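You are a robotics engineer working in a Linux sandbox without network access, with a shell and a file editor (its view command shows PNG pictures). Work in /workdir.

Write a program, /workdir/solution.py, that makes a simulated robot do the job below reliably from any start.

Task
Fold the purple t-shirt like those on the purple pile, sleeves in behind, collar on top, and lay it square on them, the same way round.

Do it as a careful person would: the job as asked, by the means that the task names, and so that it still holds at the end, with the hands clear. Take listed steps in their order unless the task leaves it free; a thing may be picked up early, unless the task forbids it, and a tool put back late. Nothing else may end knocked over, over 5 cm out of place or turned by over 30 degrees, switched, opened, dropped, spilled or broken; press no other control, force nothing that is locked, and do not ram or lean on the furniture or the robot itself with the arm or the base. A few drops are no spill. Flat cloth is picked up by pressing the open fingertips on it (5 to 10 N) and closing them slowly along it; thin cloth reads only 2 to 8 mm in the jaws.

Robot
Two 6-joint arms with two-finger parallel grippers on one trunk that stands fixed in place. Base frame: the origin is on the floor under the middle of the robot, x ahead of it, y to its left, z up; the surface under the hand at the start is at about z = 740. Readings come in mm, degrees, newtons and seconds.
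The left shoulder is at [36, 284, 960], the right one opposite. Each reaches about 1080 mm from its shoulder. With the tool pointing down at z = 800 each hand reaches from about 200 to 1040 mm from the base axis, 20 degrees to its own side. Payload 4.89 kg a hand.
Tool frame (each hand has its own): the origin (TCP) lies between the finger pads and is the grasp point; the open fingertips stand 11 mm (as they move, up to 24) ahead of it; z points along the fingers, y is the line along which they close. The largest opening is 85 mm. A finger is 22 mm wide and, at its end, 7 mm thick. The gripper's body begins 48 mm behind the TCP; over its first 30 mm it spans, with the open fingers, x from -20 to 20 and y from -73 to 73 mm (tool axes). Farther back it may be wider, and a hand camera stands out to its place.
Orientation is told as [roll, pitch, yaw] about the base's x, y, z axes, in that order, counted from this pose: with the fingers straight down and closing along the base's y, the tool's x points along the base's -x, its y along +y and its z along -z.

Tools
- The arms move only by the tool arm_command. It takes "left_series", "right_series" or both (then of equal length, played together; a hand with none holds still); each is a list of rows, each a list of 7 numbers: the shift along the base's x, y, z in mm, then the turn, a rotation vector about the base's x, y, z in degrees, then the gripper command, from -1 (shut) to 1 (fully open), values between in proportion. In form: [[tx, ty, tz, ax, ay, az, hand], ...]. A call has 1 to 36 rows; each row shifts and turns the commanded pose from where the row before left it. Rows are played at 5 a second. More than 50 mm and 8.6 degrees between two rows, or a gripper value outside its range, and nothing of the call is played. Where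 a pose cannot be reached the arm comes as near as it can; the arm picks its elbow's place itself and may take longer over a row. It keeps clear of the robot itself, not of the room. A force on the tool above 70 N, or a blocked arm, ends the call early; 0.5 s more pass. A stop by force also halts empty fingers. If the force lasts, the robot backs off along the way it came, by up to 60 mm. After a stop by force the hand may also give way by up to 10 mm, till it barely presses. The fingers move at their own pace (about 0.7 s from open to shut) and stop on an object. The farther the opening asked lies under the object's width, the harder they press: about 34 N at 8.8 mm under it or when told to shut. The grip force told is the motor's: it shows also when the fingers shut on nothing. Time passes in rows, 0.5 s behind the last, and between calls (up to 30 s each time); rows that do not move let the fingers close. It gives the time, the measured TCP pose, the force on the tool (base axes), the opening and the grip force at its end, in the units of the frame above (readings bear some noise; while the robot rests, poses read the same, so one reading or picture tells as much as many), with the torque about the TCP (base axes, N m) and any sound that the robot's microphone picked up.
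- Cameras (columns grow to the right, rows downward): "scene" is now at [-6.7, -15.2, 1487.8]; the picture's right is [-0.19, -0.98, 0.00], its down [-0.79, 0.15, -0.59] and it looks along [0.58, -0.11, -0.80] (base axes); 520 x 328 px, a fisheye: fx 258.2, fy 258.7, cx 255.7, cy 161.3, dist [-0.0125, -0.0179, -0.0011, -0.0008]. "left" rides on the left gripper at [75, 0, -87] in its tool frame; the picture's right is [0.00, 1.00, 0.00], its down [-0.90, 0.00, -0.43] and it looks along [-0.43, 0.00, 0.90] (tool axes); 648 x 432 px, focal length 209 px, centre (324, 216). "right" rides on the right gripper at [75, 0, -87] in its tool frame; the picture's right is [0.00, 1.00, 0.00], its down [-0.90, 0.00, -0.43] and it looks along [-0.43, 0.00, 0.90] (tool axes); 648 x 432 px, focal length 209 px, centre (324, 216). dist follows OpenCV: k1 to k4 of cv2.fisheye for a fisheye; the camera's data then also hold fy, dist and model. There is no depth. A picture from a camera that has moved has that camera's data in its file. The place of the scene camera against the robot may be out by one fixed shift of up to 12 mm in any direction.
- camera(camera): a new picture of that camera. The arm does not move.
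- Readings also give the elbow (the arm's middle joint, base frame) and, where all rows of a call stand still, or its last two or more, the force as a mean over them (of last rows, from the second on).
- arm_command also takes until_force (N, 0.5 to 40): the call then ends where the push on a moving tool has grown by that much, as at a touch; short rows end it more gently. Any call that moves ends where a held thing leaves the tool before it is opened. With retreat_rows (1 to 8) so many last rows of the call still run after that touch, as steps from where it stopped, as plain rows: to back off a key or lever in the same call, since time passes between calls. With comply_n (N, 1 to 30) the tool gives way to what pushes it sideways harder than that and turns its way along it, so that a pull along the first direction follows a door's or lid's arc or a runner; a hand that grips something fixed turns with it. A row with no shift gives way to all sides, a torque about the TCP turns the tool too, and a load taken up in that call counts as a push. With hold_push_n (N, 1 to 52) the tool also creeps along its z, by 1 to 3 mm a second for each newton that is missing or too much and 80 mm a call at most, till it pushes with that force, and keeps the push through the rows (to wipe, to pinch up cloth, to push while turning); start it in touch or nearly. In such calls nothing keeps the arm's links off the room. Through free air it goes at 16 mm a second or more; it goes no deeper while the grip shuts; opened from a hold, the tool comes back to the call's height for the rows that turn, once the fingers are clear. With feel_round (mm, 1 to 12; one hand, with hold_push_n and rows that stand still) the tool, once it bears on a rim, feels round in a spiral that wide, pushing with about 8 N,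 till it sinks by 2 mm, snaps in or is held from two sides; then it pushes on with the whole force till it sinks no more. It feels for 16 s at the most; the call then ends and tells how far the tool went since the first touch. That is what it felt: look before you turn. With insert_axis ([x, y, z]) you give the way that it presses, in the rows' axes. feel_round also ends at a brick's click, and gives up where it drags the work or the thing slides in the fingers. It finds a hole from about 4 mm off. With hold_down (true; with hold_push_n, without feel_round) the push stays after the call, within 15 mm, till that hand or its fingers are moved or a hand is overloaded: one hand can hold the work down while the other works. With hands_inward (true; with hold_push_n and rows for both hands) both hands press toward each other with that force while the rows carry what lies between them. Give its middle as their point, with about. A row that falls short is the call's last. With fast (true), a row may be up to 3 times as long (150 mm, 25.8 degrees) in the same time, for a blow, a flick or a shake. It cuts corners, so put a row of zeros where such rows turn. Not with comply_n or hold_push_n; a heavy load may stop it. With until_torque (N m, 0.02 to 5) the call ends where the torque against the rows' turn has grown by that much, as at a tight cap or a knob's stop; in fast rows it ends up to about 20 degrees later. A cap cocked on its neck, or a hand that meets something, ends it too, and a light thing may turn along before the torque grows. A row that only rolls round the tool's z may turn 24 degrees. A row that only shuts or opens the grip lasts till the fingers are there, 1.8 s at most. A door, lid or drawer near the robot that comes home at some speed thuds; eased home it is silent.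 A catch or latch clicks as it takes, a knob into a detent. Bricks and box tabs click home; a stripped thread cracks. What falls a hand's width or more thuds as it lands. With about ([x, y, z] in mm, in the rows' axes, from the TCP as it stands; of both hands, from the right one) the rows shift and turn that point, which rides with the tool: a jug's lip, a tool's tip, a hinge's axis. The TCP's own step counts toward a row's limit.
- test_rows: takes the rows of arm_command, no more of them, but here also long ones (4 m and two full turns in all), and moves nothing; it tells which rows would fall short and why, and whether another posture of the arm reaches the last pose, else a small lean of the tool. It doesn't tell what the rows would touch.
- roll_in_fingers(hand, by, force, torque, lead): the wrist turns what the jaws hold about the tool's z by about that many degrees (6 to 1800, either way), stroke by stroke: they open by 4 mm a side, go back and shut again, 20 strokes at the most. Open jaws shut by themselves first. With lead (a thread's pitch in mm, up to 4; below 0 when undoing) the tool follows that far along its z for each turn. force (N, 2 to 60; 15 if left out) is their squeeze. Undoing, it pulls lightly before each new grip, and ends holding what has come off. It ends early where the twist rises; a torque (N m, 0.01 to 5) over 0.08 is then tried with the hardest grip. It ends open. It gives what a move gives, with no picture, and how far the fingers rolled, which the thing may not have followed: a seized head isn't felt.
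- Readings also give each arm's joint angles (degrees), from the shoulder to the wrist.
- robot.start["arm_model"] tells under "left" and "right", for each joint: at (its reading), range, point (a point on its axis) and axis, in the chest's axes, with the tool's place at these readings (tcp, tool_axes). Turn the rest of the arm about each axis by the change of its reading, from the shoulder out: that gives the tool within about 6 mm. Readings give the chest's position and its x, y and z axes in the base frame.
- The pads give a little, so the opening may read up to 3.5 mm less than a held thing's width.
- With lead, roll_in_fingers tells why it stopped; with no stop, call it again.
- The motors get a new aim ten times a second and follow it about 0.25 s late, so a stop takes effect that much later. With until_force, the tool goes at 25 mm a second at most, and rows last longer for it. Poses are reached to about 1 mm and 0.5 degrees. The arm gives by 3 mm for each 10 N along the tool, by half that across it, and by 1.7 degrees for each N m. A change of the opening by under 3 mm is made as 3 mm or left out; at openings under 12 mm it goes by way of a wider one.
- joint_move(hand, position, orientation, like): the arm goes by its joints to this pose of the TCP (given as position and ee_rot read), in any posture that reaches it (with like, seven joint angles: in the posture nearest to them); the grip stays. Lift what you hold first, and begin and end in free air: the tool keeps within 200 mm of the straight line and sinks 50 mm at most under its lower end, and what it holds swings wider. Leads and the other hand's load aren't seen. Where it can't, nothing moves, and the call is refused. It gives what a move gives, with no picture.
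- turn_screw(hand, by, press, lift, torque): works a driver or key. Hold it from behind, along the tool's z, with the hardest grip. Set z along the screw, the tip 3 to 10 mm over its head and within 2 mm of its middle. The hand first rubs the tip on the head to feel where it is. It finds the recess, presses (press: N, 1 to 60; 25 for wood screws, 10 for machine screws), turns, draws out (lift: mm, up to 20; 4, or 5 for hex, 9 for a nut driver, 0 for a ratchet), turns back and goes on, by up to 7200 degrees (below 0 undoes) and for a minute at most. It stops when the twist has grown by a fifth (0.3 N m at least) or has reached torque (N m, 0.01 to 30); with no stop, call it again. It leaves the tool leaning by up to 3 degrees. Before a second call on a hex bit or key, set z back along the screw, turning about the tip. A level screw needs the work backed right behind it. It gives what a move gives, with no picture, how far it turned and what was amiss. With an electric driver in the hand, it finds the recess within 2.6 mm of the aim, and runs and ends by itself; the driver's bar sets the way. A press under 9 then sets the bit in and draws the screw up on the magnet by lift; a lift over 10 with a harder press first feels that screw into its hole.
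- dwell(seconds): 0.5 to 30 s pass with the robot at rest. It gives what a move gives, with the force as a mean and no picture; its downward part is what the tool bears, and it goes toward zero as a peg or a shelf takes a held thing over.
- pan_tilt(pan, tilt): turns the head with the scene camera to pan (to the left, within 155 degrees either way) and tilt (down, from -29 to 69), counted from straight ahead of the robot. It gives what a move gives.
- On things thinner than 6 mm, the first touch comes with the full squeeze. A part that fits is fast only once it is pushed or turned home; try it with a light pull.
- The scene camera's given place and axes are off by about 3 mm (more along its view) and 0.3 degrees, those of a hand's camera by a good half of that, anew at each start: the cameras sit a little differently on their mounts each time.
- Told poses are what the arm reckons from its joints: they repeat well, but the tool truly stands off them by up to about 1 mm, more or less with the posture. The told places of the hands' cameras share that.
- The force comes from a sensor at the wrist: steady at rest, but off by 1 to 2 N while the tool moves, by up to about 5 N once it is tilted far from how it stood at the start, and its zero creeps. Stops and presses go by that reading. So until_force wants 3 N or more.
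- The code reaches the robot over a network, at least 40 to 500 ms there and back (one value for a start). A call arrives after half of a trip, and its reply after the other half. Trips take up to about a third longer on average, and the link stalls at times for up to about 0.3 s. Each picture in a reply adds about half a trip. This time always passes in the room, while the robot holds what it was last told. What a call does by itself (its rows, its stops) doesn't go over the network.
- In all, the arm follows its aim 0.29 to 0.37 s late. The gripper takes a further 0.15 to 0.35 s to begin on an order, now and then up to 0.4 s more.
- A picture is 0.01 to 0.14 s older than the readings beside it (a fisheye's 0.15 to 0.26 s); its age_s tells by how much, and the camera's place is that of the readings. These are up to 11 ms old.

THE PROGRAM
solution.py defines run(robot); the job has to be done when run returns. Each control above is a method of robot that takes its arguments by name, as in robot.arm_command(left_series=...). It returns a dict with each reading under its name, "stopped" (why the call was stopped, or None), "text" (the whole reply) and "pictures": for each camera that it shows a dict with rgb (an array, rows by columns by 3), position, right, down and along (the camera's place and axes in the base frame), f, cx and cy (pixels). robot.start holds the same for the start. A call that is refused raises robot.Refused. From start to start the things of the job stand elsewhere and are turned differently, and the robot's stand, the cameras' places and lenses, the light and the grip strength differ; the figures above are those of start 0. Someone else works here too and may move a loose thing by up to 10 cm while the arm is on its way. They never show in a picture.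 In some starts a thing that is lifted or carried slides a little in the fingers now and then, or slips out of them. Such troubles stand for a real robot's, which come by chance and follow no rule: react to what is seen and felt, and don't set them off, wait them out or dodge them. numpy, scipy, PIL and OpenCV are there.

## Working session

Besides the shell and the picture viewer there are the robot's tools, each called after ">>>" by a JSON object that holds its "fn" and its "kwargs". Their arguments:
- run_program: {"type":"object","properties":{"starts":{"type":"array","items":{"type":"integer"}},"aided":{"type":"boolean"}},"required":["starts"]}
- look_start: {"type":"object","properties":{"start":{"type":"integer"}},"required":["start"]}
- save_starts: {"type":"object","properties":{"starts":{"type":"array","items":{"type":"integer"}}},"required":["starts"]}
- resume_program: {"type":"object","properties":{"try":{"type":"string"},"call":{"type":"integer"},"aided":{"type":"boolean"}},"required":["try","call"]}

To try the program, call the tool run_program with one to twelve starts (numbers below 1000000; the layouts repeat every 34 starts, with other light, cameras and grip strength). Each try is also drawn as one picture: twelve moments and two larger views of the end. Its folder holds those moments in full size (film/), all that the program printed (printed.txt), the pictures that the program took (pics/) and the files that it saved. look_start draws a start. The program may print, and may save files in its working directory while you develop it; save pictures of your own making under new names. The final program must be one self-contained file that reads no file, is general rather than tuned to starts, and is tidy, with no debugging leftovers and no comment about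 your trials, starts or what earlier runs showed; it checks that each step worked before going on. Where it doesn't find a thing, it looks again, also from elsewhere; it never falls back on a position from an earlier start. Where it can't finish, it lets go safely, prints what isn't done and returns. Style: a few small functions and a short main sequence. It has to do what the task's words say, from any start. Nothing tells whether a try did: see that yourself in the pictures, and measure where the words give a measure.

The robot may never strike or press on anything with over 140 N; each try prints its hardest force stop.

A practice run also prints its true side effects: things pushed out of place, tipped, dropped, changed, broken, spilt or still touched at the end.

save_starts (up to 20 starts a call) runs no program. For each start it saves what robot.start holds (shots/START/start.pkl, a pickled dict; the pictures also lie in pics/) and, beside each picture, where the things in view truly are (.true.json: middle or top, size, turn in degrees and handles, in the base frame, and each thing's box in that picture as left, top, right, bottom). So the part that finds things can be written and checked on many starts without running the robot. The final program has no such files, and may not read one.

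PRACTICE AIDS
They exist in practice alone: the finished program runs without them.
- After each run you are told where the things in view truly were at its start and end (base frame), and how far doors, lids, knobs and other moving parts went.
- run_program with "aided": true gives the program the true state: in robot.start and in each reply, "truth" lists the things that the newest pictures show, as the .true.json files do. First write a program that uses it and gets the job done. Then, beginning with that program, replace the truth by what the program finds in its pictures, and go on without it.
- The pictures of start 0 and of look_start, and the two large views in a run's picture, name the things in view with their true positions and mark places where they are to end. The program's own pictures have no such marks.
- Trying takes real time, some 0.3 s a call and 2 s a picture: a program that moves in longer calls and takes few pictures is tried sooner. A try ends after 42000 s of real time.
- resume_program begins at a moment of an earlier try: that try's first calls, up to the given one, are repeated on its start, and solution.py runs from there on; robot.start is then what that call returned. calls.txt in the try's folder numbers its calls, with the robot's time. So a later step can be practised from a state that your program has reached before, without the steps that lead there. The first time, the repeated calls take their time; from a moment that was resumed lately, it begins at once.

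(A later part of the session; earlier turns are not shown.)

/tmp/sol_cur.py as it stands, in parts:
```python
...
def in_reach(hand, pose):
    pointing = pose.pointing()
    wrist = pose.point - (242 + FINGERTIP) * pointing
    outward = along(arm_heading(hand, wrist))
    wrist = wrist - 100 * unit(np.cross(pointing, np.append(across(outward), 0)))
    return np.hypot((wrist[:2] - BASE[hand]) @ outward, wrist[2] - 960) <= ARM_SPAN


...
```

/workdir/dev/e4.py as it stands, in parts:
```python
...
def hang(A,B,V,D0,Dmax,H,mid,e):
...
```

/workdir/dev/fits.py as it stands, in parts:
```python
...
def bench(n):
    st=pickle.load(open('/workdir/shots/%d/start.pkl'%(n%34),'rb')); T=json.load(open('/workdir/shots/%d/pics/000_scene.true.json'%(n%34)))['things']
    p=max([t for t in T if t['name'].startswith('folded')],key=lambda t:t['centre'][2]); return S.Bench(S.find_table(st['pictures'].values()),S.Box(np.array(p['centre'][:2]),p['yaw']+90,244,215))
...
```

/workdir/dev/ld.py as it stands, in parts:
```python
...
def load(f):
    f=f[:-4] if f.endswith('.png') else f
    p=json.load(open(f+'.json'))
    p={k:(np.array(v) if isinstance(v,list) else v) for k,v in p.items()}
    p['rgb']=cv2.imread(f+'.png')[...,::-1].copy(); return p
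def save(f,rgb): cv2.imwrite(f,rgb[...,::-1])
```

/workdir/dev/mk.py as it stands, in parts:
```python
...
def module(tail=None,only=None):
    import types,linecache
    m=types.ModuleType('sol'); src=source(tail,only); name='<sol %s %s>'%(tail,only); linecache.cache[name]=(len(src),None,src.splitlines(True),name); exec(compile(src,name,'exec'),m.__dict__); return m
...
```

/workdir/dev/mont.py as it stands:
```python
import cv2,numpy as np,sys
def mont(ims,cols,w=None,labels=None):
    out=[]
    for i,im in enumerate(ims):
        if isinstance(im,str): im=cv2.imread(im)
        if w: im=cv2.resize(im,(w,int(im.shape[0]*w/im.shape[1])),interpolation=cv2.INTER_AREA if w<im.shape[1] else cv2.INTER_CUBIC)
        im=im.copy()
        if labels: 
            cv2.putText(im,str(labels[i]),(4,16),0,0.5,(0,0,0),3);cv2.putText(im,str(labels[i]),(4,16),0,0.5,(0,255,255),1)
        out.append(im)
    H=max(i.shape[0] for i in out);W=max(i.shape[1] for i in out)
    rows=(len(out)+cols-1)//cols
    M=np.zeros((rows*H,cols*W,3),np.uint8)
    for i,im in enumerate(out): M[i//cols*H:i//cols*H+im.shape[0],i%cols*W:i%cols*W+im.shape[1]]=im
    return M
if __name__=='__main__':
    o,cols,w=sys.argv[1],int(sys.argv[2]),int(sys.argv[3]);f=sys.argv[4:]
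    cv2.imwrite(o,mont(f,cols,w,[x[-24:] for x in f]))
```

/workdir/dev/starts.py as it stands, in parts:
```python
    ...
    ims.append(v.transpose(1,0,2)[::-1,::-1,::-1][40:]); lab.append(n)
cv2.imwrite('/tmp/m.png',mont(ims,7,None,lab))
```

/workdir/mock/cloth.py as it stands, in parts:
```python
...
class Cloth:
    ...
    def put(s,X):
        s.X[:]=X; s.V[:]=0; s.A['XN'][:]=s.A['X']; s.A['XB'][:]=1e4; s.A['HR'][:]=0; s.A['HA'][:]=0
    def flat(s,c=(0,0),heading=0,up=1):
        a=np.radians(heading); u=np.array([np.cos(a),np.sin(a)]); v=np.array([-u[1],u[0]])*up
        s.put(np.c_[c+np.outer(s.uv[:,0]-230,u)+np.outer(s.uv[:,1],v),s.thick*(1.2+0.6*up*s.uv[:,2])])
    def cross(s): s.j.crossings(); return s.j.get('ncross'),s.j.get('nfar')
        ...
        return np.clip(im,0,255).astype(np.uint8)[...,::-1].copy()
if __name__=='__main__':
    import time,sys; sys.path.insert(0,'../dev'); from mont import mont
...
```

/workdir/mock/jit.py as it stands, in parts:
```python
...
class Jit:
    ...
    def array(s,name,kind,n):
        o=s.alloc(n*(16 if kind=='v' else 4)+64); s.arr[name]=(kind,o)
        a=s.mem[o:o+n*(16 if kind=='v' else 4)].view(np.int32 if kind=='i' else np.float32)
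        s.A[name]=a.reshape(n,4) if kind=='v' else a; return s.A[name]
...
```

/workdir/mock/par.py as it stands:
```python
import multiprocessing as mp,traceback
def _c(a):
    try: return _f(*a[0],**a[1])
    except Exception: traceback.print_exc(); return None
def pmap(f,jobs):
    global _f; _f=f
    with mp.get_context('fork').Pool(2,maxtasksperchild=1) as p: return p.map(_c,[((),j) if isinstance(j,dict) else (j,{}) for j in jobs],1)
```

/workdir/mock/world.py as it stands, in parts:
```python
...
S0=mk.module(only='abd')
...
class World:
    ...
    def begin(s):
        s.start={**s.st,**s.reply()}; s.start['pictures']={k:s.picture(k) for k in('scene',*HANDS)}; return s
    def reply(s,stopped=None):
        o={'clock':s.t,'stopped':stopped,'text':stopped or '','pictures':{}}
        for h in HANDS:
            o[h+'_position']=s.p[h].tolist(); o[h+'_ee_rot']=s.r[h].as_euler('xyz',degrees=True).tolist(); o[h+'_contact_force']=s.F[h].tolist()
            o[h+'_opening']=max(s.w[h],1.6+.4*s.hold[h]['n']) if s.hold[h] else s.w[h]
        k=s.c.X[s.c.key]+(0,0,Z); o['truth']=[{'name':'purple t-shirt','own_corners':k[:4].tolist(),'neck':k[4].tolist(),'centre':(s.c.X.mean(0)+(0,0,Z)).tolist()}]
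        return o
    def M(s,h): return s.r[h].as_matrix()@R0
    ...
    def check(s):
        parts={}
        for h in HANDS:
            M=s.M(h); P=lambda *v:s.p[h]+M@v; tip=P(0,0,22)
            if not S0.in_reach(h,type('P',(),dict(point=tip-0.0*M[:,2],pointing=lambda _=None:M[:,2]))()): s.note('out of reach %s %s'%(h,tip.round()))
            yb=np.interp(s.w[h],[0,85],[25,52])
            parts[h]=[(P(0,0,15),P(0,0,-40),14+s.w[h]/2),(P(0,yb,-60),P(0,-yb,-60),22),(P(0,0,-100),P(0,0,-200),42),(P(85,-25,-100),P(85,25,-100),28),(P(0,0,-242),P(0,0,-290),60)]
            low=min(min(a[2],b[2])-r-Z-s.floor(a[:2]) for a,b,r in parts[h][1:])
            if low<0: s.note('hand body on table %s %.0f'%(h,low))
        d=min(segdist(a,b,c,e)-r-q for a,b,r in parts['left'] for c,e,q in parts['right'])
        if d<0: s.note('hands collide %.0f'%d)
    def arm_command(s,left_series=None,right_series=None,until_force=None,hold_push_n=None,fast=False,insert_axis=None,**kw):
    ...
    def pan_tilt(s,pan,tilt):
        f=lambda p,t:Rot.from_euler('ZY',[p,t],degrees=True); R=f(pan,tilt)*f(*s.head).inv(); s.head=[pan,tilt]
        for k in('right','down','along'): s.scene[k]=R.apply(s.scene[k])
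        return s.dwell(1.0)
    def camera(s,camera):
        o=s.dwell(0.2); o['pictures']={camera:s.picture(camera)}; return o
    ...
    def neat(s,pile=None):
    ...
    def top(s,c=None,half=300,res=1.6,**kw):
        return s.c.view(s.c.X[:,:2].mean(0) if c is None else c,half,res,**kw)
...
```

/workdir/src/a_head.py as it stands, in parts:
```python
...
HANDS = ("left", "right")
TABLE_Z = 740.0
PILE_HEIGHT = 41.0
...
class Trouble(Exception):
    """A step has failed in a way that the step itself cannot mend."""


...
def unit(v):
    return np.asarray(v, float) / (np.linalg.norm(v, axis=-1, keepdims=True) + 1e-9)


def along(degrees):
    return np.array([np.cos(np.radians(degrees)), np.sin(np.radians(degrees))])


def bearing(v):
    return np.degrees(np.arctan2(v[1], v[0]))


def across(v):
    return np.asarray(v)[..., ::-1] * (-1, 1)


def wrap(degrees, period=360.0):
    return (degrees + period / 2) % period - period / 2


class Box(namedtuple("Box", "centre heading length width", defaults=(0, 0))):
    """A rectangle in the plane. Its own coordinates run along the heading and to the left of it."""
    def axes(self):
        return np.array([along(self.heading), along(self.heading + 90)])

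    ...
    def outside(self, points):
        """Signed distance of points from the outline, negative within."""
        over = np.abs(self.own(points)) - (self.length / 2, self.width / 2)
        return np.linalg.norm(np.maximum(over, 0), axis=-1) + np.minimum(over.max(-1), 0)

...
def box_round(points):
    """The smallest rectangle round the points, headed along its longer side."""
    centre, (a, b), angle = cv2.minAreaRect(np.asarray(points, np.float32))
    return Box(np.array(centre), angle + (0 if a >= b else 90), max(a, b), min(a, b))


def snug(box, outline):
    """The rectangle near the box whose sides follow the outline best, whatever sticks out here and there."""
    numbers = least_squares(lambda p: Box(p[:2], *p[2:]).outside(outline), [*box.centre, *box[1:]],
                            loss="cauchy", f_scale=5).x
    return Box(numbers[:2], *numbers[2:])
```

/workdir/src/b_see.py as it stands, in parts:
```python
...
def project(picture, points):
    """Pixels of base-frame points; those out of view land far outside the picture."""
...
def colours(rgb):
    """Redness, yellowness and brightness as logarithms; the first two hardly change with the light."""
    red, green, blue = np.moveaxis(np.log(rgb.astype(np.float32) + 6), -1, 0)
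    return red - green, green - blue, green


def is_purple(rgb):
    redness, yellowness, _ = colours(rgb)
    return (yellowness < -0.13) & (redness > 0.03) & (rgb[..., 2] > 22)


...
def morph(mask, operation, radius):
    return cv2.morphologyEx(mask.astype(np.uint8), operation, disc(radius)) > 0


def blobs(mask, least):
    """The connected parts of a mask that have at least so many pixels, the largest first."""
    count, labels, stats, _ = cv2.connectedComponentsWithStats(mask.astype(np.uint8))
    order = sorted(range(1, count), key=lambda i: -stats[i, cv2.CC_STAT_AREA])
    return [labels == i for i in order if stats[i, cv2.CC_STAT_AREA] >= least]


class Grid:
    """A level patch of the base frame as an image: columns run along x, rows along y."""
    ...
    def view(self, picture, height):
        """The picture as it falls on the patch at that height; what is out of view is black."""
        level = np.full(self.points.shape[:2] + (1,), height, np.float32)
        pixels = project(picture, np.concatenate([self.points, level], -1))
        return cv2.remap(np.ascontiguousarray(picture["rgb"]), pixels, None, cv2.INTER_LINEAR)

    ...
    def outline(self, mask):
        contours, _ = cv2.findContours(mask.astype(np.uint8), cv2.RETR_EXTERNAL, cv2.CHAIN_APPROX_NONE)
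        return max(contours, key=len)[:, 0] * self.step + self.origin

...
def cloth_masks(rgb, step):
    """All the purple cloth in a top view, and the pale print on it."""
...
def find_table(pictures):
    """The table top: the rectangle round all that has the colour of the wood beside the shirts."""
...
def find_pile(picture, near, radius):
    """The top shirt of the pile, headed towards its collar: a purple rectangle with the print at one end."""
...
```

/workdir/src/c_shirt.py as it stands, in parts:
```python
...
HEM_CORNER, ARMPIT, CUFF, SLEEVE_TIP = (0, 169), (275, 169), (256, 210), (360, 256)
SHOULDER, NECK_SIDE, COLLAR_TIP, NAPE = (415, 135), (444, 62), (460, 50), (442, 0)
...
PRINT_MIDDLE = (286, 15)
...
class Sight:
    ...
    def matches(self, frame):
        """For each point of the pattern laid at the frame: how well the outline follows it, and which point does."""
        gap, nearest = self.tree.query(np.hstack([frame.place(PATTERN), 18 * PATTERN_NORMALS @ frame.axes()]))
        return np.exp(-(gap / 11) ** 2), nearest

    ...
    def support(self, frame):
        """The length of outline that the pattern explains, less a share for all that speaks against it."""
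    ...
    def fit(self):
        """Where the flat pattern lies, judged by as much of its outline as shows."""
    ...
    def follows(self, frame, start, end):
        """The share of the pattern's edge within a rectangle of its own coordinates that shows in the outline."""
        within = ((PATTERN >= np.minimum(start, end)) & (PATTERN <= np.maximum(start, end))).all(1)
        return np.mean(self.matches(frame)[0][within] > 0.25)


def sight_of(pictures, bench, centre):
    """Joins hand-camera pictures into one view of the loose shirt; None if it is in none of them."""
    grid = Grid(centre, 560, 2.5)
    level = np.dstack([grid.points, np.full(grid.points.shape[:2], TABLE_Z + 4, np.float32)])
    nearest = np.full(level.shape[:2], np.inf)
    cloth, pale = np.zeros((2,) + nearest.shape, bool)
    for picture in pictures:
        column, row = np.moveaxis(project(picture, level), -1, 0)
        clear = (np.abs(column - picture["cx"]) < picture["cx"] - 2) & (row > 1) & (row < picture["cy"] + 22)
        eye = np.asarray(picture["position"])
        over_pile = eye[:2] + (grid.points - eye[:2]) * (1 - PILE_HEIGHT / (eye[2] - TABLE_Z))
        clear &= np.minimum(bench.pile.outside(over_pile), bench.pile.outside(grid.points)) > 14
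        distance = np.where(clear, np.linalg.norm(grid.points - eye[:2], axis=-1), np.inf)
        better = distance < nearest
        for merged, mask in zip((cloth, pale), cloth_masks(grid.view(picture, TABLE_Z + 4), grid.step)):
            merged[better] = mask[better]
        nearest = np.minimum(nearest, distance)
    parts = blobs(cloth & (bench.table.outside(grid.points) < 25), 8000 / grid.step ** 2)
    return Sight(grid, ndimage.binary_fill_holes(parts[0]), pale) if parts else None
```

```bash
cd /workdir; cat > src/d_arms.py <<'E'

# ---------------------------------------------------------------- the arms

SIDE = {"left": 1, "right": -1}
BASE = {hand: np.array([60.0, 420.0 * side]) for hand, side in SIDE.items()}
FINGERTIP = 22.0
ARM_SPAN = (170.0, 803.0)
UPRIGHT_REACH = 895.0
FULL_REACH = 1035.0


class Pose(namedtuple("Pose", "point yaw lean opening")):
    """Where the fingertips are, the hand's turn, the way it leans (degrees along x and y), the jaws' opening."""

    def rotation(self):
        return (Rotation.from_rotvec([self.lean[1], -self.lean[0], 0], degrees=True)
                * Rotation.from_euler("z", self.yaw, degrees=True))

    def pointing(self):
        angle = np.radians(np.linalg.norm(self.lean))
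        return np.append(unit(self.lean) * np.sin(angle), -np.cos(angle))

    def tcp(self):
        return self.point - FINGERTIP * self.pointing()

    def blend(self, other, part):
        return Pose(*(a + (b - a) * part for a, b in zip(self[:3], other[:3])), other.opening)

    def shifted(self, x=0.0, y=0.0, z=0.0):
        return self._replace(point=self.point + (x, y, z))


def arm_heading(hand, point):
    """The direction of the upright plane in which the arm lies when its wrist is over the point."""
    offset = point[:2] - BASE[hand]
    return bearing(offset) + SIDE[hand] * np.degrees(np.arcsin(134 / max(np.linalg.norm(offset), 140)))


def arm_span(hand, pose):
    """How far the forearm's end has to be from the shoulder for this pose."""
    pointing = pose.pointing()
    wrist = pose.point - (242 + FINGERTIP) * pointing
    outward = along(arm_heading(hand, wrist))
    wrist = wrist - 100 * unit(np.cross(pointing, np.append(across(outward), 0)))
    return np.hypot(max((wrist[:2] - BASE[hand]) @ outward, 0), wrist[2] - 960)


def reaching(hand, spot, height, yaw, opening=0.0, lean=(0, 0), outward=None):
    """The pose at that height over the table, leaning more than asked only where the arm's length needs it."""
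    point = np.append(spot, TABLE_Z + height)
    heading = arm_heading(hand, point)
    outward = along(heading if outward is None else outward)
    pose = Pose(point, heading + np.clip(yaw - heading, -160, 160), np.asarray(lean, float), opening)
    step = 2.0 if arm_span(hand, pose) > ARM_SPAN[1] else -2.0
    for _ in range(int(np.interp(height, [0, 150], [20, 35]))):
        if ARM_SPAN[0] <= arm_span(hand, pose) <= ARM_SPAN[1]:
            break
        pose = pose._replace(lean=pose.lean + step * outward)
    return pose


def pinching(hand, spot, closing, opening, others):
    """Both fingertips on the table, closing along the given line if reach allows, the camera away from others."""
    heading = arm_heading(hand, spot)
    distance = np.linalg.norm(spot - BASE[hand])
    liked, freedom = heading, np.interp(distance, [UPRIGHT_REACH, FULL_REACH], [60, 10])
    if distance < UPRIGHT_REACH:
        inward = sum(200 * unit(other - spot) / np.linalg.norm(other - spot) for other in others)
        liked, freedom = heading + np.clip(wrap(bearing(along(heading) + 2 * inward) - heading), -60, 60), 90
    yaw = liked + np.clip(wrap(bearing(closing) + 90 - liked, 180), -freedom, freedom)
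    pose = reaching(hand, spot, 0, yaw, opening, outward=yaw)
    return pose.shifted(z=11 * np.sin(np.radians(np.linalg.norm(pose.lean))))


def between(start, end, part):
    """The hands' poses part of the way along; two hands swing round each other instead of cutting the corner."""
    poses = {hand: start[hand].blend(end[hand], part) for hand in start}
    if len(poses) == 2:
        first, now, last = ((p["left"].point - p["right"].point)[:2] for p in (start, poses, end))
        missing = unit(now) * np.interp(part, [0, 1], np.linalg.norm([first, last], axis=1)) - now
        poses = {hand: pose.shifted(*SIDE[hand] * missing / 2) for hand, pose in poses.items()}
    return poses


def rows_between(start, end, step):
    """The fewest rows that take the hands from start to end by at most step mm a row."""
    for count in itertools.count(1):
        path = [between(start, end, i / count) for i in range(count + 1)]
        rows = {hand: np.array([[*(b.tcp() - a.tcp()), *(b.rotation() * a.rotation().inv()).as_rotvec(degrees=True),
                                 b.opening / 42.5 - 1] for a, b in itertools.pairwise(p[hand] for p in path)])
                for hand in start}
        every = np.vstack(list(rows.values()))
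        turn = max(abs(end[hand].yaw - start[hand].yaw) for hand in start) / count
        if np.linalg.norm(every[:, :3], axis=1).max() <= step and max(turn, *np.linalg.norm(every[:, 3:6], axis=1)) <= 8:
            return rows


class Arms:
    """Moves the two hands through poses and keeps track of where they are."""

    def __init__(self, robot):
        self.robot = robot
        self.pose = {}
        for hand in HANDS:
            opening = robot.start[hand + "_opening"]
            self.pose[hand] = Pose(None, 0.0, None, min(opening, 85.0) if opening > 15 else 0.0)
        self.read(robot.start)

    def read(self, reply):
        self.reply = reply
        for hand, last in self.pose.items():
            rotation = Rotation.from_euler("xyz", reply[hand + "_ee_rot"], degrees=True)
            pointing = rotation.apply([0, 0, -1])
            lean = unit(pointing[:2]) * np.degrees(np.arccos(min(1.0, -pointing[2])))
            upright = Rotation.from_rotvec([lean[1], -lean[0], 0], degrees=True).inv() * rotation
            point = reply[hand + "_position"] + FINGERTIP * pointing
            heading = arm_heading(hand, point)
            yaw = heading + wrap(upright.as_rotvec(degrees=True)[2] - heading)
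            self.pose[hand] = Pose(point, yaw, lean, last.opening)

    def play(self, series, **options):
        """Sends rows for the hands named; tells whether all of them were played."""
        for first in range(0, len(next(iter(series.values()))), 36):
            part = {hand + "_series": np.array(rows[first:first + 36], float).tolist() for hand, rows in series.items()}
            self.read(self.robot.arm_command(**part, **options))
            for hand in series:
                self.pose[hand] = self.pose[hand]._replace(opening=(part[hand + "_series"][-1][6] + 1) * 42.5)
            if self.reply["stopped"]:
                return False
        return True

    def move(self, *stops, step=48.0, **options):
        """Takes the hands through the stops, each a pose for one or both of them."""
        at = {hand: self.pose[hand] for hand in HANDS if any(hand in stop for stop in stops)}
        legs = []
        for stop in stops:
            legs.append(rows_between(at, {**at, **stop}, step))
            at.update(stop)
        return self.play({hand: np.vstack([leg[hand] for leg in legs]) for hand in at}, **options)

    def jaws(self, hands, openings, **options):
        """Rows that stand still, one for each opening."""
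        return self.play({hand: [[0] * 6 + [opening / 42.5 - 1] for opening in openings] for hand in hands}, **options)

    def to(self, spots, height, turn=0.0, lean=(0, 0)):
        """A stop with the hands over these spots, their jaws as they are."""
        return {hand: reaching(hand, spot, height, self.pose[hand].yaw + turn, self.pose[hand].opening, lean)
                for hand, spot in spots.items()}

    def spots(self, hands=HANDS):
        return {hand: self.pose[hand].point[:2] for hand in hands}

    def turn_to(self, spots):
        """The turn of the line through both hands when they go to these spots."""
        now = self.spots()
        return wrap(bearing(spots["left"] - spots["right"]) - bearing(now["left"] - now["right"]))

    def holding(self):
        return [hand for hand in HANDS if self.pose[hand].opening == 0 and self.reply[hand + "_opening"] > 0.8]

    def picture(self, camera):
        return self.robot.camera(camera=camera)["pictures"][camera]

E
cat > src/e_plan.py <<'E'

# ---------------------------------------------------------------- where to work

TOO_AWKWARD = 8.0


def strain(hand, spots, reach=FULL_REACH):
    """How awkward it is for the hand to reach the spots: nothing when near, a lot when it cannot."""
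    distance = np.linalg.norm(spots - BASE[hand], axis=-1)
    return ((np.maximum(distance - reach + 160, 0) / 160) ** 2 + np.maximum(distance - reach, 0) / 2
            + np.maximum(330 - distance, 0) / 20)


def off_arm(hand, spot, other):
    """How far the other spot lies to the inner side of the arm that reaches the spot."""
    arm, offset = spot - BASE[hand], other - BASE[hand]
    part = np.clip((arm * offset).sum(-1) / (arm * arm).sum(-1), 0, 1)
    distance = np.linalg.norm(offset - part[..., None] * arm, axis=-1)
    inner = SIDE[hand] * (arm[..., 1] * offset[..., 0] - arm[..., 0] * offset[..., 1]) > 0
    return np.where(inner | (part == 1), distance, -distance)


def pair_strain(left, right, reach=FULL_REACH):
    """The same for both hands at once, which also have to keep clear of each other's arms."""
    room = np.minimum(off_arm("left", left, right), off_arm("right", right, left))
    return (strain("left", left, reach) + strain("right", right, reach)
            + (np.maximum(200 - room, 0) / 80) ** 2 + np.maximum(130 - room, 0) / 3)


def either_way(first, second):
    return np.minimum(pair_strain(first, second), pair_strain(second, first))


def hands_for(first, second):
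    """The hands that take two spots, shared out the easier way."""
    return HANDS if pair_strain(first, second) <= pair_strain(second, first) else HANDS[::-1]


class Bench:
    """The table and the pile on it."""

    def __init__(self, table, pile):
        self.table, self.pile = table, pile
        own = np.mgrid[-table.length / 2:table.length / 2:25, -table.width / 2:table.width / 2:25]
        spots = table.place(own.reshape(2, -1).T)
        self.spots = spots[np.minimum(strain("left", spots), strain("right", spots)) < 30]

    def crowding(self, spots):
        """The cost of cloth lying at the spots: nothing when well on the table and clear of the pile."""
        clear = np.minimum(-self.table.outside(spots) - 15, self.pile.outside(spots) - 35)
        return (np.clip(60 - clear, 0, 60) / 60) ** 2 + np.maximum(-clear, 0) / 10

    def cover(self, at, lengthwise, crosswise):
        """The cost of cloth covering a rectangle of own coordinates."""
        return sum(self.crowding(at(a, b)) for a in np.linspace(*lengthwise, 3) for b in np.linspace(*crosswise, 3))

    def best(self, headings, cost):
        """The least cost and its frame; cost gets a heading and a function that places own coordinates."""
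        found = []
        for heading in headings:
            costs = cost(heading, lambda *own: Box(self.spots, heading).place(own))
            found.append((costs.min(), Box(self.spots[costs.argmin()], heading)))
        return min(found, key=lambda entry: entry[0])

E
cat > src/f_steps.py <<'E'

# ---------------------------------------------------------------- looking

def survey(arms):
    """Finds the table and the pile, turning the head until it has."""
    pictures = list(arms.robot.start["pictures"].values())
    for pan in (0, -40, 40):
        arms.robot.pan_tilt(pan=pan, tilt=48)
        pictures.insert(0, arms.picture("scene"))
        table = find_table(pictures)
        pile = next(filter(None, (find_pile(picture, np.array([600.0, 0.0]), 800) for picture in pictures)), None)
        if table and pile:
            return Bench(table, pile)
        stand_back(arms, HANDS)
    raise GiveUp("the table or the pile was not found")


def stand_back(arms, hands):
    arms.move({hand: reaching(hand, BASE[hand] + (380, 30 * SIDE[hand]), 420, 0, 85) for hand in hands})


def locate(arms, bench):
    """Roughly where the loose shirt lies, as the head's camera sees it."""
    grid = Grid((800, 0), 900, 5.0)
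    free = (bench.pile.outside(grid.points) > 40) & (bench.table.outside(grid.points) < 0)
    for pan in (None, -40, 40):
        if pan:
            stand_back(arms, HANDS)
            arms.robot.pan_tilt(pan=pan, tilt=48)
        cloth, _ = cloth_masks(grid.view(arms.picture("scene"), TABLE_Z + 15), grid.step)
        for part in blobs(cloth & free, 6000 / grid.step ** 2):
            return grid.points[part].mean(0)
    raise GiveUp("the loose shirt was not found")


def overhead(hand, spot, height):
    """The pose from which the hand's camera looks down on the spot and on what lies inward of it."""
    offset = spot - BASE[hand]
    spot = BASE[hand] + unit(offset) * np.clip(np.linalg.norm(offset), 330, 870)
    return reaching(hand, spot, height, -90 * SIDE[hand], 85)


def look(arms, bench, centre):
    """The loose shirt from above, with both hands' cameras."""
    for _ in range(4):
        arms.move({hand: overhead(hand, centre + (0, 130 * SIDE[hand]), 430) for hand in HANDS})
        bench.pile = find_pile(arms.picture("scene"), bench.pile.centre, 150) or bench.pile
        sight = sight_of([arms.picture(hand) for hand in HANDS], bench, centre)
        if sight and abs(sight.centre[1] - centre[1]) < 120:
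            return sight
        centre = sight.centre if sight else locate(arms, bench)
    raise GiveUp("the loose shirt was not found")


def print_faces_robot(arms):
    """Whether the head's camera sees the print on the shirt that hangs between the hands."""
    picture = arms.picture("scene")
    below = (arms.pose["left"].point + arms.pose["right"].point) / 2 - (0, 0, 170)
    pixel = project(picture, below[None])[0, ::-1]
    purple = is_purple(picture["rgb"])
    parts = blobs(morph(purple, cv2.MORPH_OPEN, 1), 300)
    if not parts:
        raise Trouble("no shirt hangs between the hands")
    shirt = min(parts, key=lambda part: np.linalg.norm(np.argwhere(part) - pixel, axis=1).min())
    redness, _, brightness = colours(picture["rgb"])
    pale = (redness < np.median(redness[shirt]) - 0.15) & (brightness > np.median(brightness[shirt]) + 0.4)
    count = (pale & ~purple & ndimage.binary_fill_holes(morph(shirt, cv2.MORPH_CLOSE, 4))).sum()
    say("print pixels", count)
    return count > 100


# ---------------------------------------------------------------- handling cloth

def pinch(arms, grips, opening=40.0, thickness=6.0, push=7):
    """Presses open fingertips on the cloth and closes them; grips gives each hand its spot and closing line."""
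    poses = {hand: pinching(hand, spot, closing, opening, [grips[other][0] for other in grips if other != hand])
             for hand, (spot, closing) in grips.items()}
    if not arms.move(*({hand: pose.shifted(z=height) for hand, pose in poses.items()}
                       for height in (thickness + 110, thickness + 2))):
        raise Trouble("the hands were stopped on their way to the cloth")
    arms.jaws(poses, [opening] * V["still"] + [0], hold_push_n=push, insert_axis=[0, 0, -1])
    if len(arms.holding()) < len(grips):
        raise Trouble("a pinch missed the cloth")


def carry(arms, *stops, **options):
    """A move with cloth in the hands, which has to be there still at its end."""
    held = arms.holding()
    if not arms.move(*stops, **options) or arms.holding() != held:
        raise Trouble("the cloth slipped, or a hand was stopped")


def release(arms, hands, opening=34.0):
    """Opens the jaws, draws the fingers back along themselves and lifts them."""
    arms.jaws(hands, [opening])
    back = {hand: arms.pose[hand].shifted(*-50 * arms.pose[hand].pointing()) for hand in hands}
    arms.move(back, {hand: pose.shifted(z=70) for hand, pose in back.items()})


def lay_strip(arms, bench, hand):
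    """Hangs the shirt from one hand and lays it out in a line, both ends within reach."""
    def cost(heading, at):
        return (strain(hand, at(0, 0)) + strain(hand, at(500, 0), 930) + either_way(at(0, 0), at(480, 0))
                + bench.cover(at, (0, 500), (-90, 90)))
    _, frame = bench.best(range(0, 360, 20), cost)
    carry(arms, arms.to(arms.spots([hand]), max(250, arms.pose[hand].point[2] - TABLE_Z)),
          *(arms.to({hand: frame.place((a, 0))}, height) for a, height in ((500, 590), (60, 60), (0, 15))))
    release(arms, [hand])
    return frame.place((250, 0))


def let_go(arms, bench):
    """Puts down whatever is still held after a step has failed, and lifts the hands."""
    for _ in range(3):
        held = arms.holding()
        aloft = [hand for hand in held if arms.pose[hand].point[2] > TABLE_Z + 100]
        try:
            if len(aloft) == 1:
                free = [hand for hand in HANDS if hand not in aloft]
                release(arms, free)
                stand_back(arms, free)
                lay_strip(arms, bench, aloft[0])
            else:
                if aloft:
                    carry(arms, arms.to(arms.spots(), 70))
                release(arms, HANDS)
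            return
        except Trouble:
            continue


E
cat > src/g_main.py <<'E'
# ---------------------------------------------------------------- spreading

# How the shirt hangs when taken at two places: its depth, how far it stands out beside the hands,
# and the pairs of places that are likely to be taken next.
Hang = namedtuple("Hang", "depth margin next_pairs")
BY_SIDE = Hang(400, 50, [((255, 200), (255, -200))])
BY_HEM = Hang(450, 90, [((0, 160), (410, 135)), ((0, -160), (410, -135))])
BY_ENDS = Hang(330, 0, [((0, 230), (310, 120)), ((0, -230), (310, -120))])
FOLD_LINE = 104.0


def holds(sight, frame):
    """The pairs of outline points by which the shirt can be hung, the most promising first."""
    found = []
    own = frame.own(sight.points)
    at_hem = own[own[:, 0] < 90, 1]
    if sight.support(frame) > 280 and sight.area > 65000 and len(at_hem) and np.ptp(at_hem) > 220:
        corners = {side: sight.nearest(frame.place((-45, 215 * side))) for side in (1, -1)}
        gaps = {side: np.linalg.norm(frame.own(corners[side]) - (0, HEM_CORNER[1] * side)) for side in corners}
        for side in sorted(gaps, key=gaps.get):
            wanted = frame.place((SHOULDER[0], SHOULDER[1] * side))
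            shoulder = sight.nearest(wanted)
            if max(gaps[side], np.linalg.norm(shoulder - wanted)) < (80 if sight.area > 108000 else 22):
                found.append((BY_SIDE, corners[side], shoulder))
        if min(gaps.values()) < 40 and max(gaps.values()) < 140:
            found.append((BY_HEM, *corners.values()))
    return found + [(BY_ENDS, *sight.ends())]


def hang_up(arms, bench, height):
    """Lifts the shirt in front of the head's camera and draws it just taut; gives the distance of the hands."""
    width = np.linalg.norm(np.subtract(*arms.spots().values()))
    _, frame = bench.best(range(-15, 16, 15), lambda heading, at: (
        pair_strain(at(0, 230), at(0, -230), 980) + bench.cover(at, (-60, 60), (-230, 230))
        + (np.linalg.norm(at(0, 0) - (620, 100), axis=-1) / 200) ** 2))
    close, wide = ({hand: frame.place((0, SIDE[hand] * distance / 2)) for hand in HANDS} for distance in (width - 15, 620))
    carry(arms, arms.to(arms.spots(), 150), arms.to(close, height, arms.turn_to(close)))
    arms.robot.pan_tilt(pan=bearing(frame.centre), tilt=45)
    arms.move(arms.to(wide, height), step=12, until_force=3.5)
    if len(arms.holding()) < 2:
        raise Trouble("the cloth slipped")
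    return np.linalg.norm(np.subtract(*arms.spots().values())) - 8


def lay_out(arms, bench, hang, width, sides):
    """Lays the hanging shirt down, trailing behind the hands; side 1 trails it away from the robot."""
    half, plans = width / 2, []
    for side in sides:
        def cost(heading, at):
            return (pair_strain(at(0, side * half), at(0, -side * half))
                    + pair_strain(at(hang.depth + 20, side * half), at(hang.depth + 20, -side * half), 1000)
                    + bench.cover(at, (0, hang.depth), (-half - hang.margin, half + hang.margin))
                    + np.mean([either_way(at(*a), at(*b)) for a, b in hang.next_pairs], 0))
        plans.append((*bench.best(range(30 - 90 * side, 151 - 90 * side, 15), cost), side))
    least, frame, side = min(plans, key=lambda plan: plan[0])
    say("lay", round(least, 1), frame, side, width)
    path = [({hand: frame.place((a, side * SIDE[hand] * half)) for hand in HANDS}, height)
            for a, height in ((hang.depth + 20, hang.depth + 40), (hang.depth + 20, hang.depth + 40), (70, 35), (0, 10))]
    turn = arms.turn_to(path[0][0])
    carry(arms, *(arms.to(spots, height, turn) for spots, height in path), step=42)
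    release(arms, HANDS)
    return frame.place((hang.depth / 2, 0))


def spread_once(arms, bench, sight, frame, choices):
    """Takes the shirt up by two places and lays it out more open than it was; gives where it then lies."""
    for hang, *points in choices:
        grips = [sight.grip(point) for point in points]
        spots = [spot for spot, _ in grips]
        say("hold", hang.depth, np.round(spots), frame.own(spots).round(), either_way(*spots))
        if either_way(*spots) < TOO_AWKWARD and np.linalg.norm(spots[0] - spots[1]) > 175:
            pinch(arms, dict(zip(hands_for(*spots), grips)))
            width = hang_up(arms, bench, hang.depth + 60)
            sides = (1, -1) if hang is BY_ENDS else (-1,) if print_faces_robot(arms) else (1,)
            return lay_out(arms, bench, hang, width, sides)
    grips = [(hand, sight.grip(point)) for point in sight.ends() for hand in HANDS]
    hand, grip = min(grips, key=lambda entry: strain(entry[0], entry[1][0]))
    stand_back(arms, [other for other in HANDS if other != hand])
    pinch(arms, {hand: grip})
    return lay_strip(arms, bench, hand)


def fold_line(sight, frame, strictness):
    """The shoulder's and the hem's end of a side's fold line, if the shirt lies face up with that side smooth."""
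    if sight.area < 115000 or sight.print_area < 2500 or np.linalg.norm(frame.own(sight.printed).mean(0) - PRINT_MIDDLE) > 45:
        return None
    found = []
    for side in (1, -1):
        shares = [sight.follows(frame, (a, b * side), (c, d * side))
                  for a, b, c, d in ((-5, 70, 5, 165), (10, 160, 240, 175), (400, 65, 450, 160))]
        ends = [sight.nearest(frame.place((a, FOLD_LINE * side))) for a in (427, 0)]
        spots = [frame.place((frame.own(end)[0] + inset, FOLD_LINE * side)) for end, inset in zip(ends, (-15, 15))]
        say("side", side, np.round(shares, 2), frame.own(spots).round(), either_way(*spots))
        if min(shares) >= strictness and either_way(*spots) < TOO_AWKWARD:
            found.append((sum(shares), spots, side))
    return max(found, key=lambda entry: entry[0])[1:] if found else None


# ---------------------------------------------------------------- folding

# The hands' way while the sides are folded: distance from their last place towards the body, height, lean.
SIDE_FOLD_WAY = ((35, 380, 0), (55, 345, 0), (145, 250, 0), (205, 190, 0), (205, 190, 0),
                 (135, 170, 15), (75, 100, 35), (45, 45, 45), (0, 14, 45))
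HALF_GRIP = 82.0


def fold_sides(arms, bench, frame, spots, side):
    """Hangs the shirt from one fold line and lays it down to and fro, so that both sides end up underneath."""
    hands = hands_for(*spots)
    body = frame.heading - 90 * side
    pinch(arms, {hand: (spot, along(body)) for hand, spot in zip(hands, spots)}, opening=V["cw"])
    own = dict(zip(hands, Box(np.mean(spots, 0), body).own(spots)[:, 1]))

    def cost(heading, at):
        collar = heading + 90 * side
        return (sum(pair_strain(at(a, own["left"]), at(a, own["right"]), reach) for a, reach in ((0, 1000), (205, 1000), (-190, 900)))
                + bench.cover(at, (0, 220), (-240, 240)) + (wrap(heading - body) / 120) ** 2
                + 2 * pair_strain(at(104 - side * HALF_GRIP, 0), at(104 + side * HALF_GRIP, 0), 940)
                + (wrap(collar - bench.pile.heading) / 70) ** 2)
    least, place = bench.best(body + np.arange(-120, 121, 10), cost)
    say("fold", round(least, 1), place, body)
    turn = place.heading - body
    stops = [arms.to({hand: place.place((a * V["rev"] / 205, b)) for hand, b in own.items()}, height, turn, lean * V["ctilt"] * along(place.heading))
             for a, height, lean in SIDE_FOLD_WAY]
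    carry(arms, arms.to(arms.spots(), 150), stops[0], step=40)
    arms.picture("scene")
    carry(arms, *stops[1:], step=30)
    release(arms, HANDS, 24)
    return place.place((104, 0))


def strip_of(sight):
    """The rectangle of the shirt with its sides folded, headed towards the collar."""
    strip = snug(box_round(sight.outline), sight.outline)
    if sight.print_area > 1500 and strip.own(sight.printed).mean(0)[0] < 0:
        strip = strip._replace(heading=strip.heading + 180)
    say("strip", strip, strip.outside(sight.outline).max(), sight.print_area, strip.own(sight.printed).mean(0) if sight.print_area else None)
    return strip


def measure_pile(arms, bench):
    """The pile from straight above, with the right hand's camera."""
    arms.move({"right": overhead("right", bench.pile.centre + (0, 30), 250)})
    bench.pile = find_pile(arms.picture("right"), bench.pile.centre, 150) or bench.pile
    say("pile", bench.pile)


def fold_on_to_pile(arms, bench, strip):
    """Lifts the strip by its middle, so that it halves, and lays it on the pile from the collar's end."""
    offsets = {hand: HALF_GRIP * SIDE[hand] for hand in HANDS}
    turn, ahead = wrap(bench.pile.heading - strip.heading), along(bench.pile.heading)
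    if V["half"] == "mid":
        pinch(arms, {hand: (strip.place((0, b)), along(strip.heading)) for hand, b in offsets.items()}, V["hw"], 12, V["hpush"])
        carry(arms, arms.to(arms.spots(), 310), step=30)
        way = ((118, 265, 0), (112, 222, 0), (60, 190, 0), (-30, 115, 0.5), (-85, 55, 1), (-106, 20, 1))
    else:
        pinch(arms, {hand: (strip.place((strip.length / 2 - 22, b)), along(strip.heading)) for hand, b in offsets.items()}, V["hw"], 12, V["hpush"])
        carry(arms, *(arms.to({hand: strip.place((a, b)) for hand, b in offsets.items()}, height) for a, height in ((20, 280), (-100, 490))), step=35)
        way = ((118, 450, 0), (112, 395, 0), (60, 360, 0), (-115, 190, 0), (-115, 190, 0), (-40, 165, 0), (30, 100, -0.5), (80, 20, -1))
    stops = [arms.to({hand: bench.pile.place((a, b)) for hand, b in offsets.items()}, PILE_HEIGHT + height, turn, V["htilt"] * lean * ahead)
             for a, height, lean in way]
    arms.picture("scene")
    carry(arms, stops[0], step=35)
    arms.robot.pan_tilt(pan=bearing(bench.pile.centre), tilt=55)
    arms.picture("scene")
    carry(arms, *stops[1:], step=25)
    arms.picture("scene")
    release(arms, HANDS, 24)


# ---------------------------------------------------------------- the job

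def do_job(arms, bench):
    centre = locate(arms, bench)
    for attempt in range(V["tries"]):
        sight = look(arms, bench, centre)
        frame, centre = sight.fit(), sight.centre
        say("LOOK", attempt, "area", sight.area, "print", sight.print_area, "support", round(sight.support(frame)), frame)
        line = fold_line(sight, frame, np.interp(attempt, V["relax"], [0.65, 0.2]))
        try:
            if not line:
                if attempt < V["tries"] - 1:
                    centre = spread_once(arms, bench, sight, frame, holds(sight, frame))
                continue
            centre = fold_sides(arms, bench, frame, *line)
            measure_pile(arms, bench)
            pile = bench.pile
            strip = strip_of(look(arms, bench, centre))
            bench.pile = pile
            fold_on_to_pile(arms, bench, strip)
            stand_back(arms, ["left"])
            arms.move({"right": overhead("right", bench.pile.centre + (0, 30), 250)})
            arms.picture("right")
            stand_back(arms, ["right"])
            arms.picture("scene")
            return
        except Trouble as trouble:
            say("TROUBLE", trouble)
            let_go(arms, bench)
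    raise GiveUp("the shirt could not be folded")


def run(robot):
    arms = Arms(robot)
    try:
        do_job(arms, survey(arms))
    except GiveUp as reason:
        print("Not done:", reason)
E
python3 - <<'E'
s=open('/workdir/src/a_head.py').read()
s=s.replace('''    """A step has failed in a way that the step itself cannot mend."""
''','''    """A step has failed; the shirt has to be put down and looked at again."""


class GiveUp(Exception):
    """The job cannot be finished."""
''')
open('/workdir/src/a_head.py','w').write(s)
s=open('/workdir/src/c_shirt.py').read()
s=s.replace('''        return np.mean(self.matches(frame)[0][within] > 0.25)
''','''        return np.mean(self.matches(frame)[0][within] > 0.25)

    def nearest(self, point):
        return self.outline[np.linalg.norm(self.outline - point, axis=1).argmin()]

    def ends(self):
        """The two points of the outline that lie farthest apart."""
        distances = np.linalg.norm(self.outline[:, None] - self.outline, axis=-1)
        return self.outline[list(np.unravel_index(distances.argmax(), distances.shape))]

    def grip(self, point):
        """Where to pinch for a point of the outline, and along which line."""
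        inward = unit(self.points[np.linalg.norm(self.points - point, axis=1) < 45].mean(0) - point)
        return point + 16 * inward, inward
''').replace("bench.pile.outside(grid.points)) > 14","bench.pile.outside(grid.points)) > 28")
open('/workdir/src/c_shirt.py','w').write(s.rstrip()+'\n\n')
s=open('/workdir/mock/world.py').read()
s=s.replace("if not S0.in_reach(h,type('P',(),dict(point=tip-0.0*M[:,2],pointing=lambda _=None:M[:,2]))()): s.note(","if not 150<S0.arm_span(h,type('P',(),dict(point=tip-0.0*M[:,2],pointing=lambda _=None:M[:,2]))())<812: s.note(")
s=s.replace("(P(0,0,-242),P(0,0,-290),60)]\n","(P(0,0,-242),P(0,0,-290),60)]\n            w5=P(0,0,-242); ow=np.r_[S0.along(S0.arm_heading(h,w5)),0]; w4=w5-100*S0.unit(np.cross(M[:,2],np.r_[S0.across(ow[:2]),0])); lat=S0.SIDE[h]*np.r_[S0.across(ow[:2]),0]\n            parts[h]+=[(w5,w4,45),(w4,w4+127*lat,45)]\n")
open('/workdir/mock/world.py','w').write(s)
E
cat > dev/tail.py <<'E'


import os, time
V = dict(still=3, cw=36, rev=205, ctilt=1.0, half="mid", hw=36, hpush=7, htilt=35, tries=6, relax=[2, 5])
OUT = [None]
def say(*a):
    if OUT[0]: print('==', *a, file=OUT[0], flush=True)
class Log:
    def __init__(s,r):
        s.r=r; s.start=r.start; s.Refused=r.Refused; s.t0=time.time(); s.n=0; s.last=None; s.note(r.start,'start')
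    def note(s,o,tag):
        T=[t for t in o.get('truth') or [] if t['name']=='purple t-shirt']; P=[t for t in o.get('truth') or [] if t['name'].startswith('folded')]
        f=lambda v:' '.join('%.0f'%x for x in v); p=lambda *a:print(*a,file=OUT[0],flush=True)
        if 'clock' not in o: p('#%d %s'%(s.n,tag)); return o
        p('#%d %s t=%.1f real=%.0f'%(s.n,tag,o['clock'],time.time()-s.t0),*['%s(%s|%s|F %s|o %.1f)'%(h[0],f(o[h+'_position']),f(o[h+'_ee_rot']),f(o[h+'_contact_force']),o[h+'_opening']) for h in HANDS],(o['stopped'] or '')[:120])
        for line in o.get('text','').split('\n'):
            if 'short' in line or 'could not' in line or 'sound' in line: p('     !',line[:200])
        if T:
            t=' '.join(['     T',' | '.join(f(c) for c in T[0].get('own_corners',[])),'N',f(T[0].get('neck',[])),str({k:v for k,v in T[0].items() if k not in('name','own_corners','neck','box','corners','centre')})])
            if t!=s.last: p(t)
            s.last=t
        if P and tag.startswith(('start','camera s')): p('     P',[(q['centre'],q['yaw']+90) for q in P])
        return o
    def __getattr__(s,k):
        def call(**kw):
            s.n+=1
            return s.note(getattr(s.r,k)(**kw),k[:6]+' '+(kw.get('camera') or ''))
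        return call
run_plain = run
def variants(sid):
    pass
def run(robot):
    OUT[0] = open('log.txt', 'w'); np.set_printoptions(suppress=True, precision=1, linewidth=200)
    variants(int(os.getcwd().split('start')[-1].split('_')[0])); say(V)
    run_plain(Log(robot))
E
cat > mock/full.py <<'E'
from world import *
from par import pmap
import time,os,io,re
def heap(W,seed):
    f='/tmp/heap_%d.npy'%seed; c=W.c
    if not os.path.exists(f):
        r=np.random.RandomState(seed); c.flat((0,0),0,1); X=c.X.copy(); X[:,2]+=25*np.sin(X[:,0]/45+r.rand()*6)+35*np.sin(X[:,1]/35+r.rand()*6); X[:,1]*=.65
        X=Rot.from_euler('ZYZ',[r.uniform(0,360),r.uniform(75,100),0],degrees=True).inv().apply(X) if 0 else Rot.from_euler('y',r.uniform(78,90),degrees=True).apply(Rot.from_euler('z',r.uniform(0,360),degrees=True).apply(X))
        X[:,2]+=5-X[:,2].min(); X[:,:2]+=5000; c.put(X); c.run(2.5); np.save(f,c.X.copy())
    X=np.load(f); X[:,:2]-=(X[:,:2].min(0)+X[:,:2].max(0))/2; X[:,:2]+=W.tee['centre'][:2]
    while W.pile.outside(X).min()<25: X[:,:2]+=W.pile.axes()[1]*10
    c.put(X); c.run(0.3)
def one(n,seed,V={},flat=None,**kw):
    S=mk.module('/workdir/dev/tail.py'); S.V.update(V); S.OUT[0]=open('/tmp/mock_%d_%d.txt'%(n,seed),'w'); np.set_printoptions(suppress=True,precision=1,linewidth=200)
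    W=World(n,seed,**kw); ims=[]
    if flat: W.c.flat(*flat); W.c.run(0.3)
    else: heap(W,seed)
    W.begin(); look=S.look
    def spy(*a):
        r=look(*a); ims.append(W.top(half=330,res=2.6)); return r
    S.look=spy; t=time.time(); S.run_plain(S.Log(W)); ims.append(W.top(W.pile.centre,200,400/253))
    print(n,seed,'t=%.0f real=%.0f'%(W.t,time.time()-t),W.notes,W.neat(),flush=True); return ims
def show(R,n=8):
    R=[r or [] for r in R]; cv2.imwrite('/tmp/m.png',mont(sum([(r[:n-1]+r[n-1:][-1:]+[np.zeros((9,9,3),np.uint8)]*n)[:n] for r in R],[]),n))
if __name__=='__main__':
    show(pmap(one,[tuple(map(int,a.split(':'))) for a in sys.argv[1:]]))
E
cd mock; rm -f /tmp/m.png; timeout 570 python3 full.py 0:1 7:2
```

```text
Not done: the shirt could not be folded
7 2 t=119 real=48 [] {'L': 296, 'W': 30, 'edge': 336, 'out': 28, 'fill': 74, 'zmax': 3, 'zsd': 8, 'neckx': -40, 'necky': 243, 'chest': 56}
Not done: the shirt could not be folded
0 1 t=128 real=61 [] {'L': 62, 'W': 30, 'edge': 336, 'out': 10, 'fill': 67, 'zmax': -13, 'zsd': 5, 'neckx': 431, 'necky': 547, 'chest': 0}
```

```bash
cd /workdir; grep -h "==" /tmp/mock_0_1.txt /tmp/mock_7_2.txt | cut -c1-200
```

```text
== LOOK 0 area 51925.0 print 0.0 support 270 Box(centre=array([417.8, 277.9]), heading=np.float64(305.9663990760352), length=0, width=0)
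== hold 330 [[ 602.  157.]
== lay 0.0 Box(centre=array([497.7, 307.3]), heading=-60, length=0, width=0) 1 400.62022965078114
== LOOK 1 area 77756.25 print 0.0 support 391 Box(centre=array([501.6,  84. ]), heading=np.float64(101.21465234888726), length=0, width=0)
== hold 450 [[352.  67.]
== print pixels 298
== lay 0.3 Box(centre=array([796. ,   5.6]), heading=150, length=0, width=0) -1 276.31645754459834
== LOOK 2 area 114162.5 print 2843.75 support 502 Box(centre=array([804.4, -22.3]), heading=np.float64(150.3951772810793), length=0, width=0)
== hold 400 [[862. 114.]
== print pixels 281
== lay 0.0 Box(centre=array([771.6, 105.8]), heading=135, length=0, width=0) -1 372.0412837999842
== LOOK 3 area 114743.75 print 2112.5 support 514 Box(centre=array([532.6,  89.7]), heading=np.float64(37.58260816599232), length=0, width=0)
== hold 400 [[639. -12.]
== print pixels 288
== lay 0.0 Box(centre=array([771.6, 105.8]), heading=135, length=0, width=0) -1 376.01745938111264
== LOOK 4 area 118206.25 print 2643.75 support 501 Box(centre=array([536.3,  71.1]), heading=np.float64(41.89142472721759), length=0, width=0)
== hold 400 [[646. -27.]
== print pixels 310
== lay 0.0 Box(centre=array([771.6, 105.8]), heading=135, length=0, width=0) -1 383.37062761348244
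== LOOK 5 area 115112.5 print 2581.25 support 446 Box(centre=array([588.3, -49.8]), heading=np.float64(61.44577518824469), length=0, width=0)
== side 1 [0.  0.2 0.8] [[409. 104.]
== side -1 [0. 0. 1.] [[ 415. -104.]
== LOOK 0 area 71268.75 print 0.0 support 366 Box(centre=array([317. ,  27.8]), heading=np.float64(-1.580564413953825), length=0, width=0)
== hold 330 [[ 622. -110.]
== lay 0.4 Box(centre=array([840.1, 132. ]), heading=180, length=0, width=0) -1 425.2687902796101
== LOOK 1 area 97668.75 print 0.0 support 484 Box(centre=array([681.3, -21.5]), heading=np.float64(42.31271252409068), length=0, width=0)
== hold 450 [[600.  93.]
== print pixels 219
== lay 5.3 Box(centre=array([912.2, 234.1]), heading=195, length=0, width=0) -1 255.29051091730565
== LOOK 2 area 129993.75 print 3431.25 support 860 Box(centre=array([985.7, 227.9]), heading=np.float64(194.57641445522603), length=0, width=0)
== side 1 [0.7 0.  0. ] [[353. 104.]
== side -1 [1.  1.  0.3] [[ 396. -104.]
== hold 400 [[934. 370.]
== print pixels 2
== lay 0.6 Box(centre=array([513.8, 172.7]), heading=0, length=0, width=0) 1 383.95808046837624
== LOOK 3 area 130000.0 print 3750.0 support 727 Box(centre=array([634.2, 367.2]), heading=np.float64(271.7336870071226), length=0, width=0)
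== side 1 [0.8 0.4 0. ] [[369. 104.]
== side -1 [1. 1. 0.] [[ 391. -104.]
== hold 400 [[484. 347.]
== print pixels 0
== lay 0.6 Box(centre=array([513.8, 172.7]), heading=0, length=0, width=0) 1 382.8884496211319
== LOOK 4 area 132562.5 print 3656.25 support 822 Box(centre=array([652.4, 366.8]), heading=np.float64(266.43590183073576), length=0, width=0)
== side 1 [0.8 0.3 0. ] [[380. 104.]
== side -1 [1.  1.  0.2] [[ 383. -104.]
== hold 400 [[500. 361.]
== print pixels 0
== lay 0.6 Box(centre=array([513.8, 172.7]), heading=0, length=0, width=0) 1 375.1552874631921
== LOOK 5 area 133168.75 print 3662.5 support 827 Box(centre=array([654.6, 364.8]), heading=np.float64(269.1459892651683), length=0, width=0)
== side 1 [0.8 0.3 0. ] [[382. 104.]
== side -1 [1. 1. 0.] [[ 378. -104.]
```

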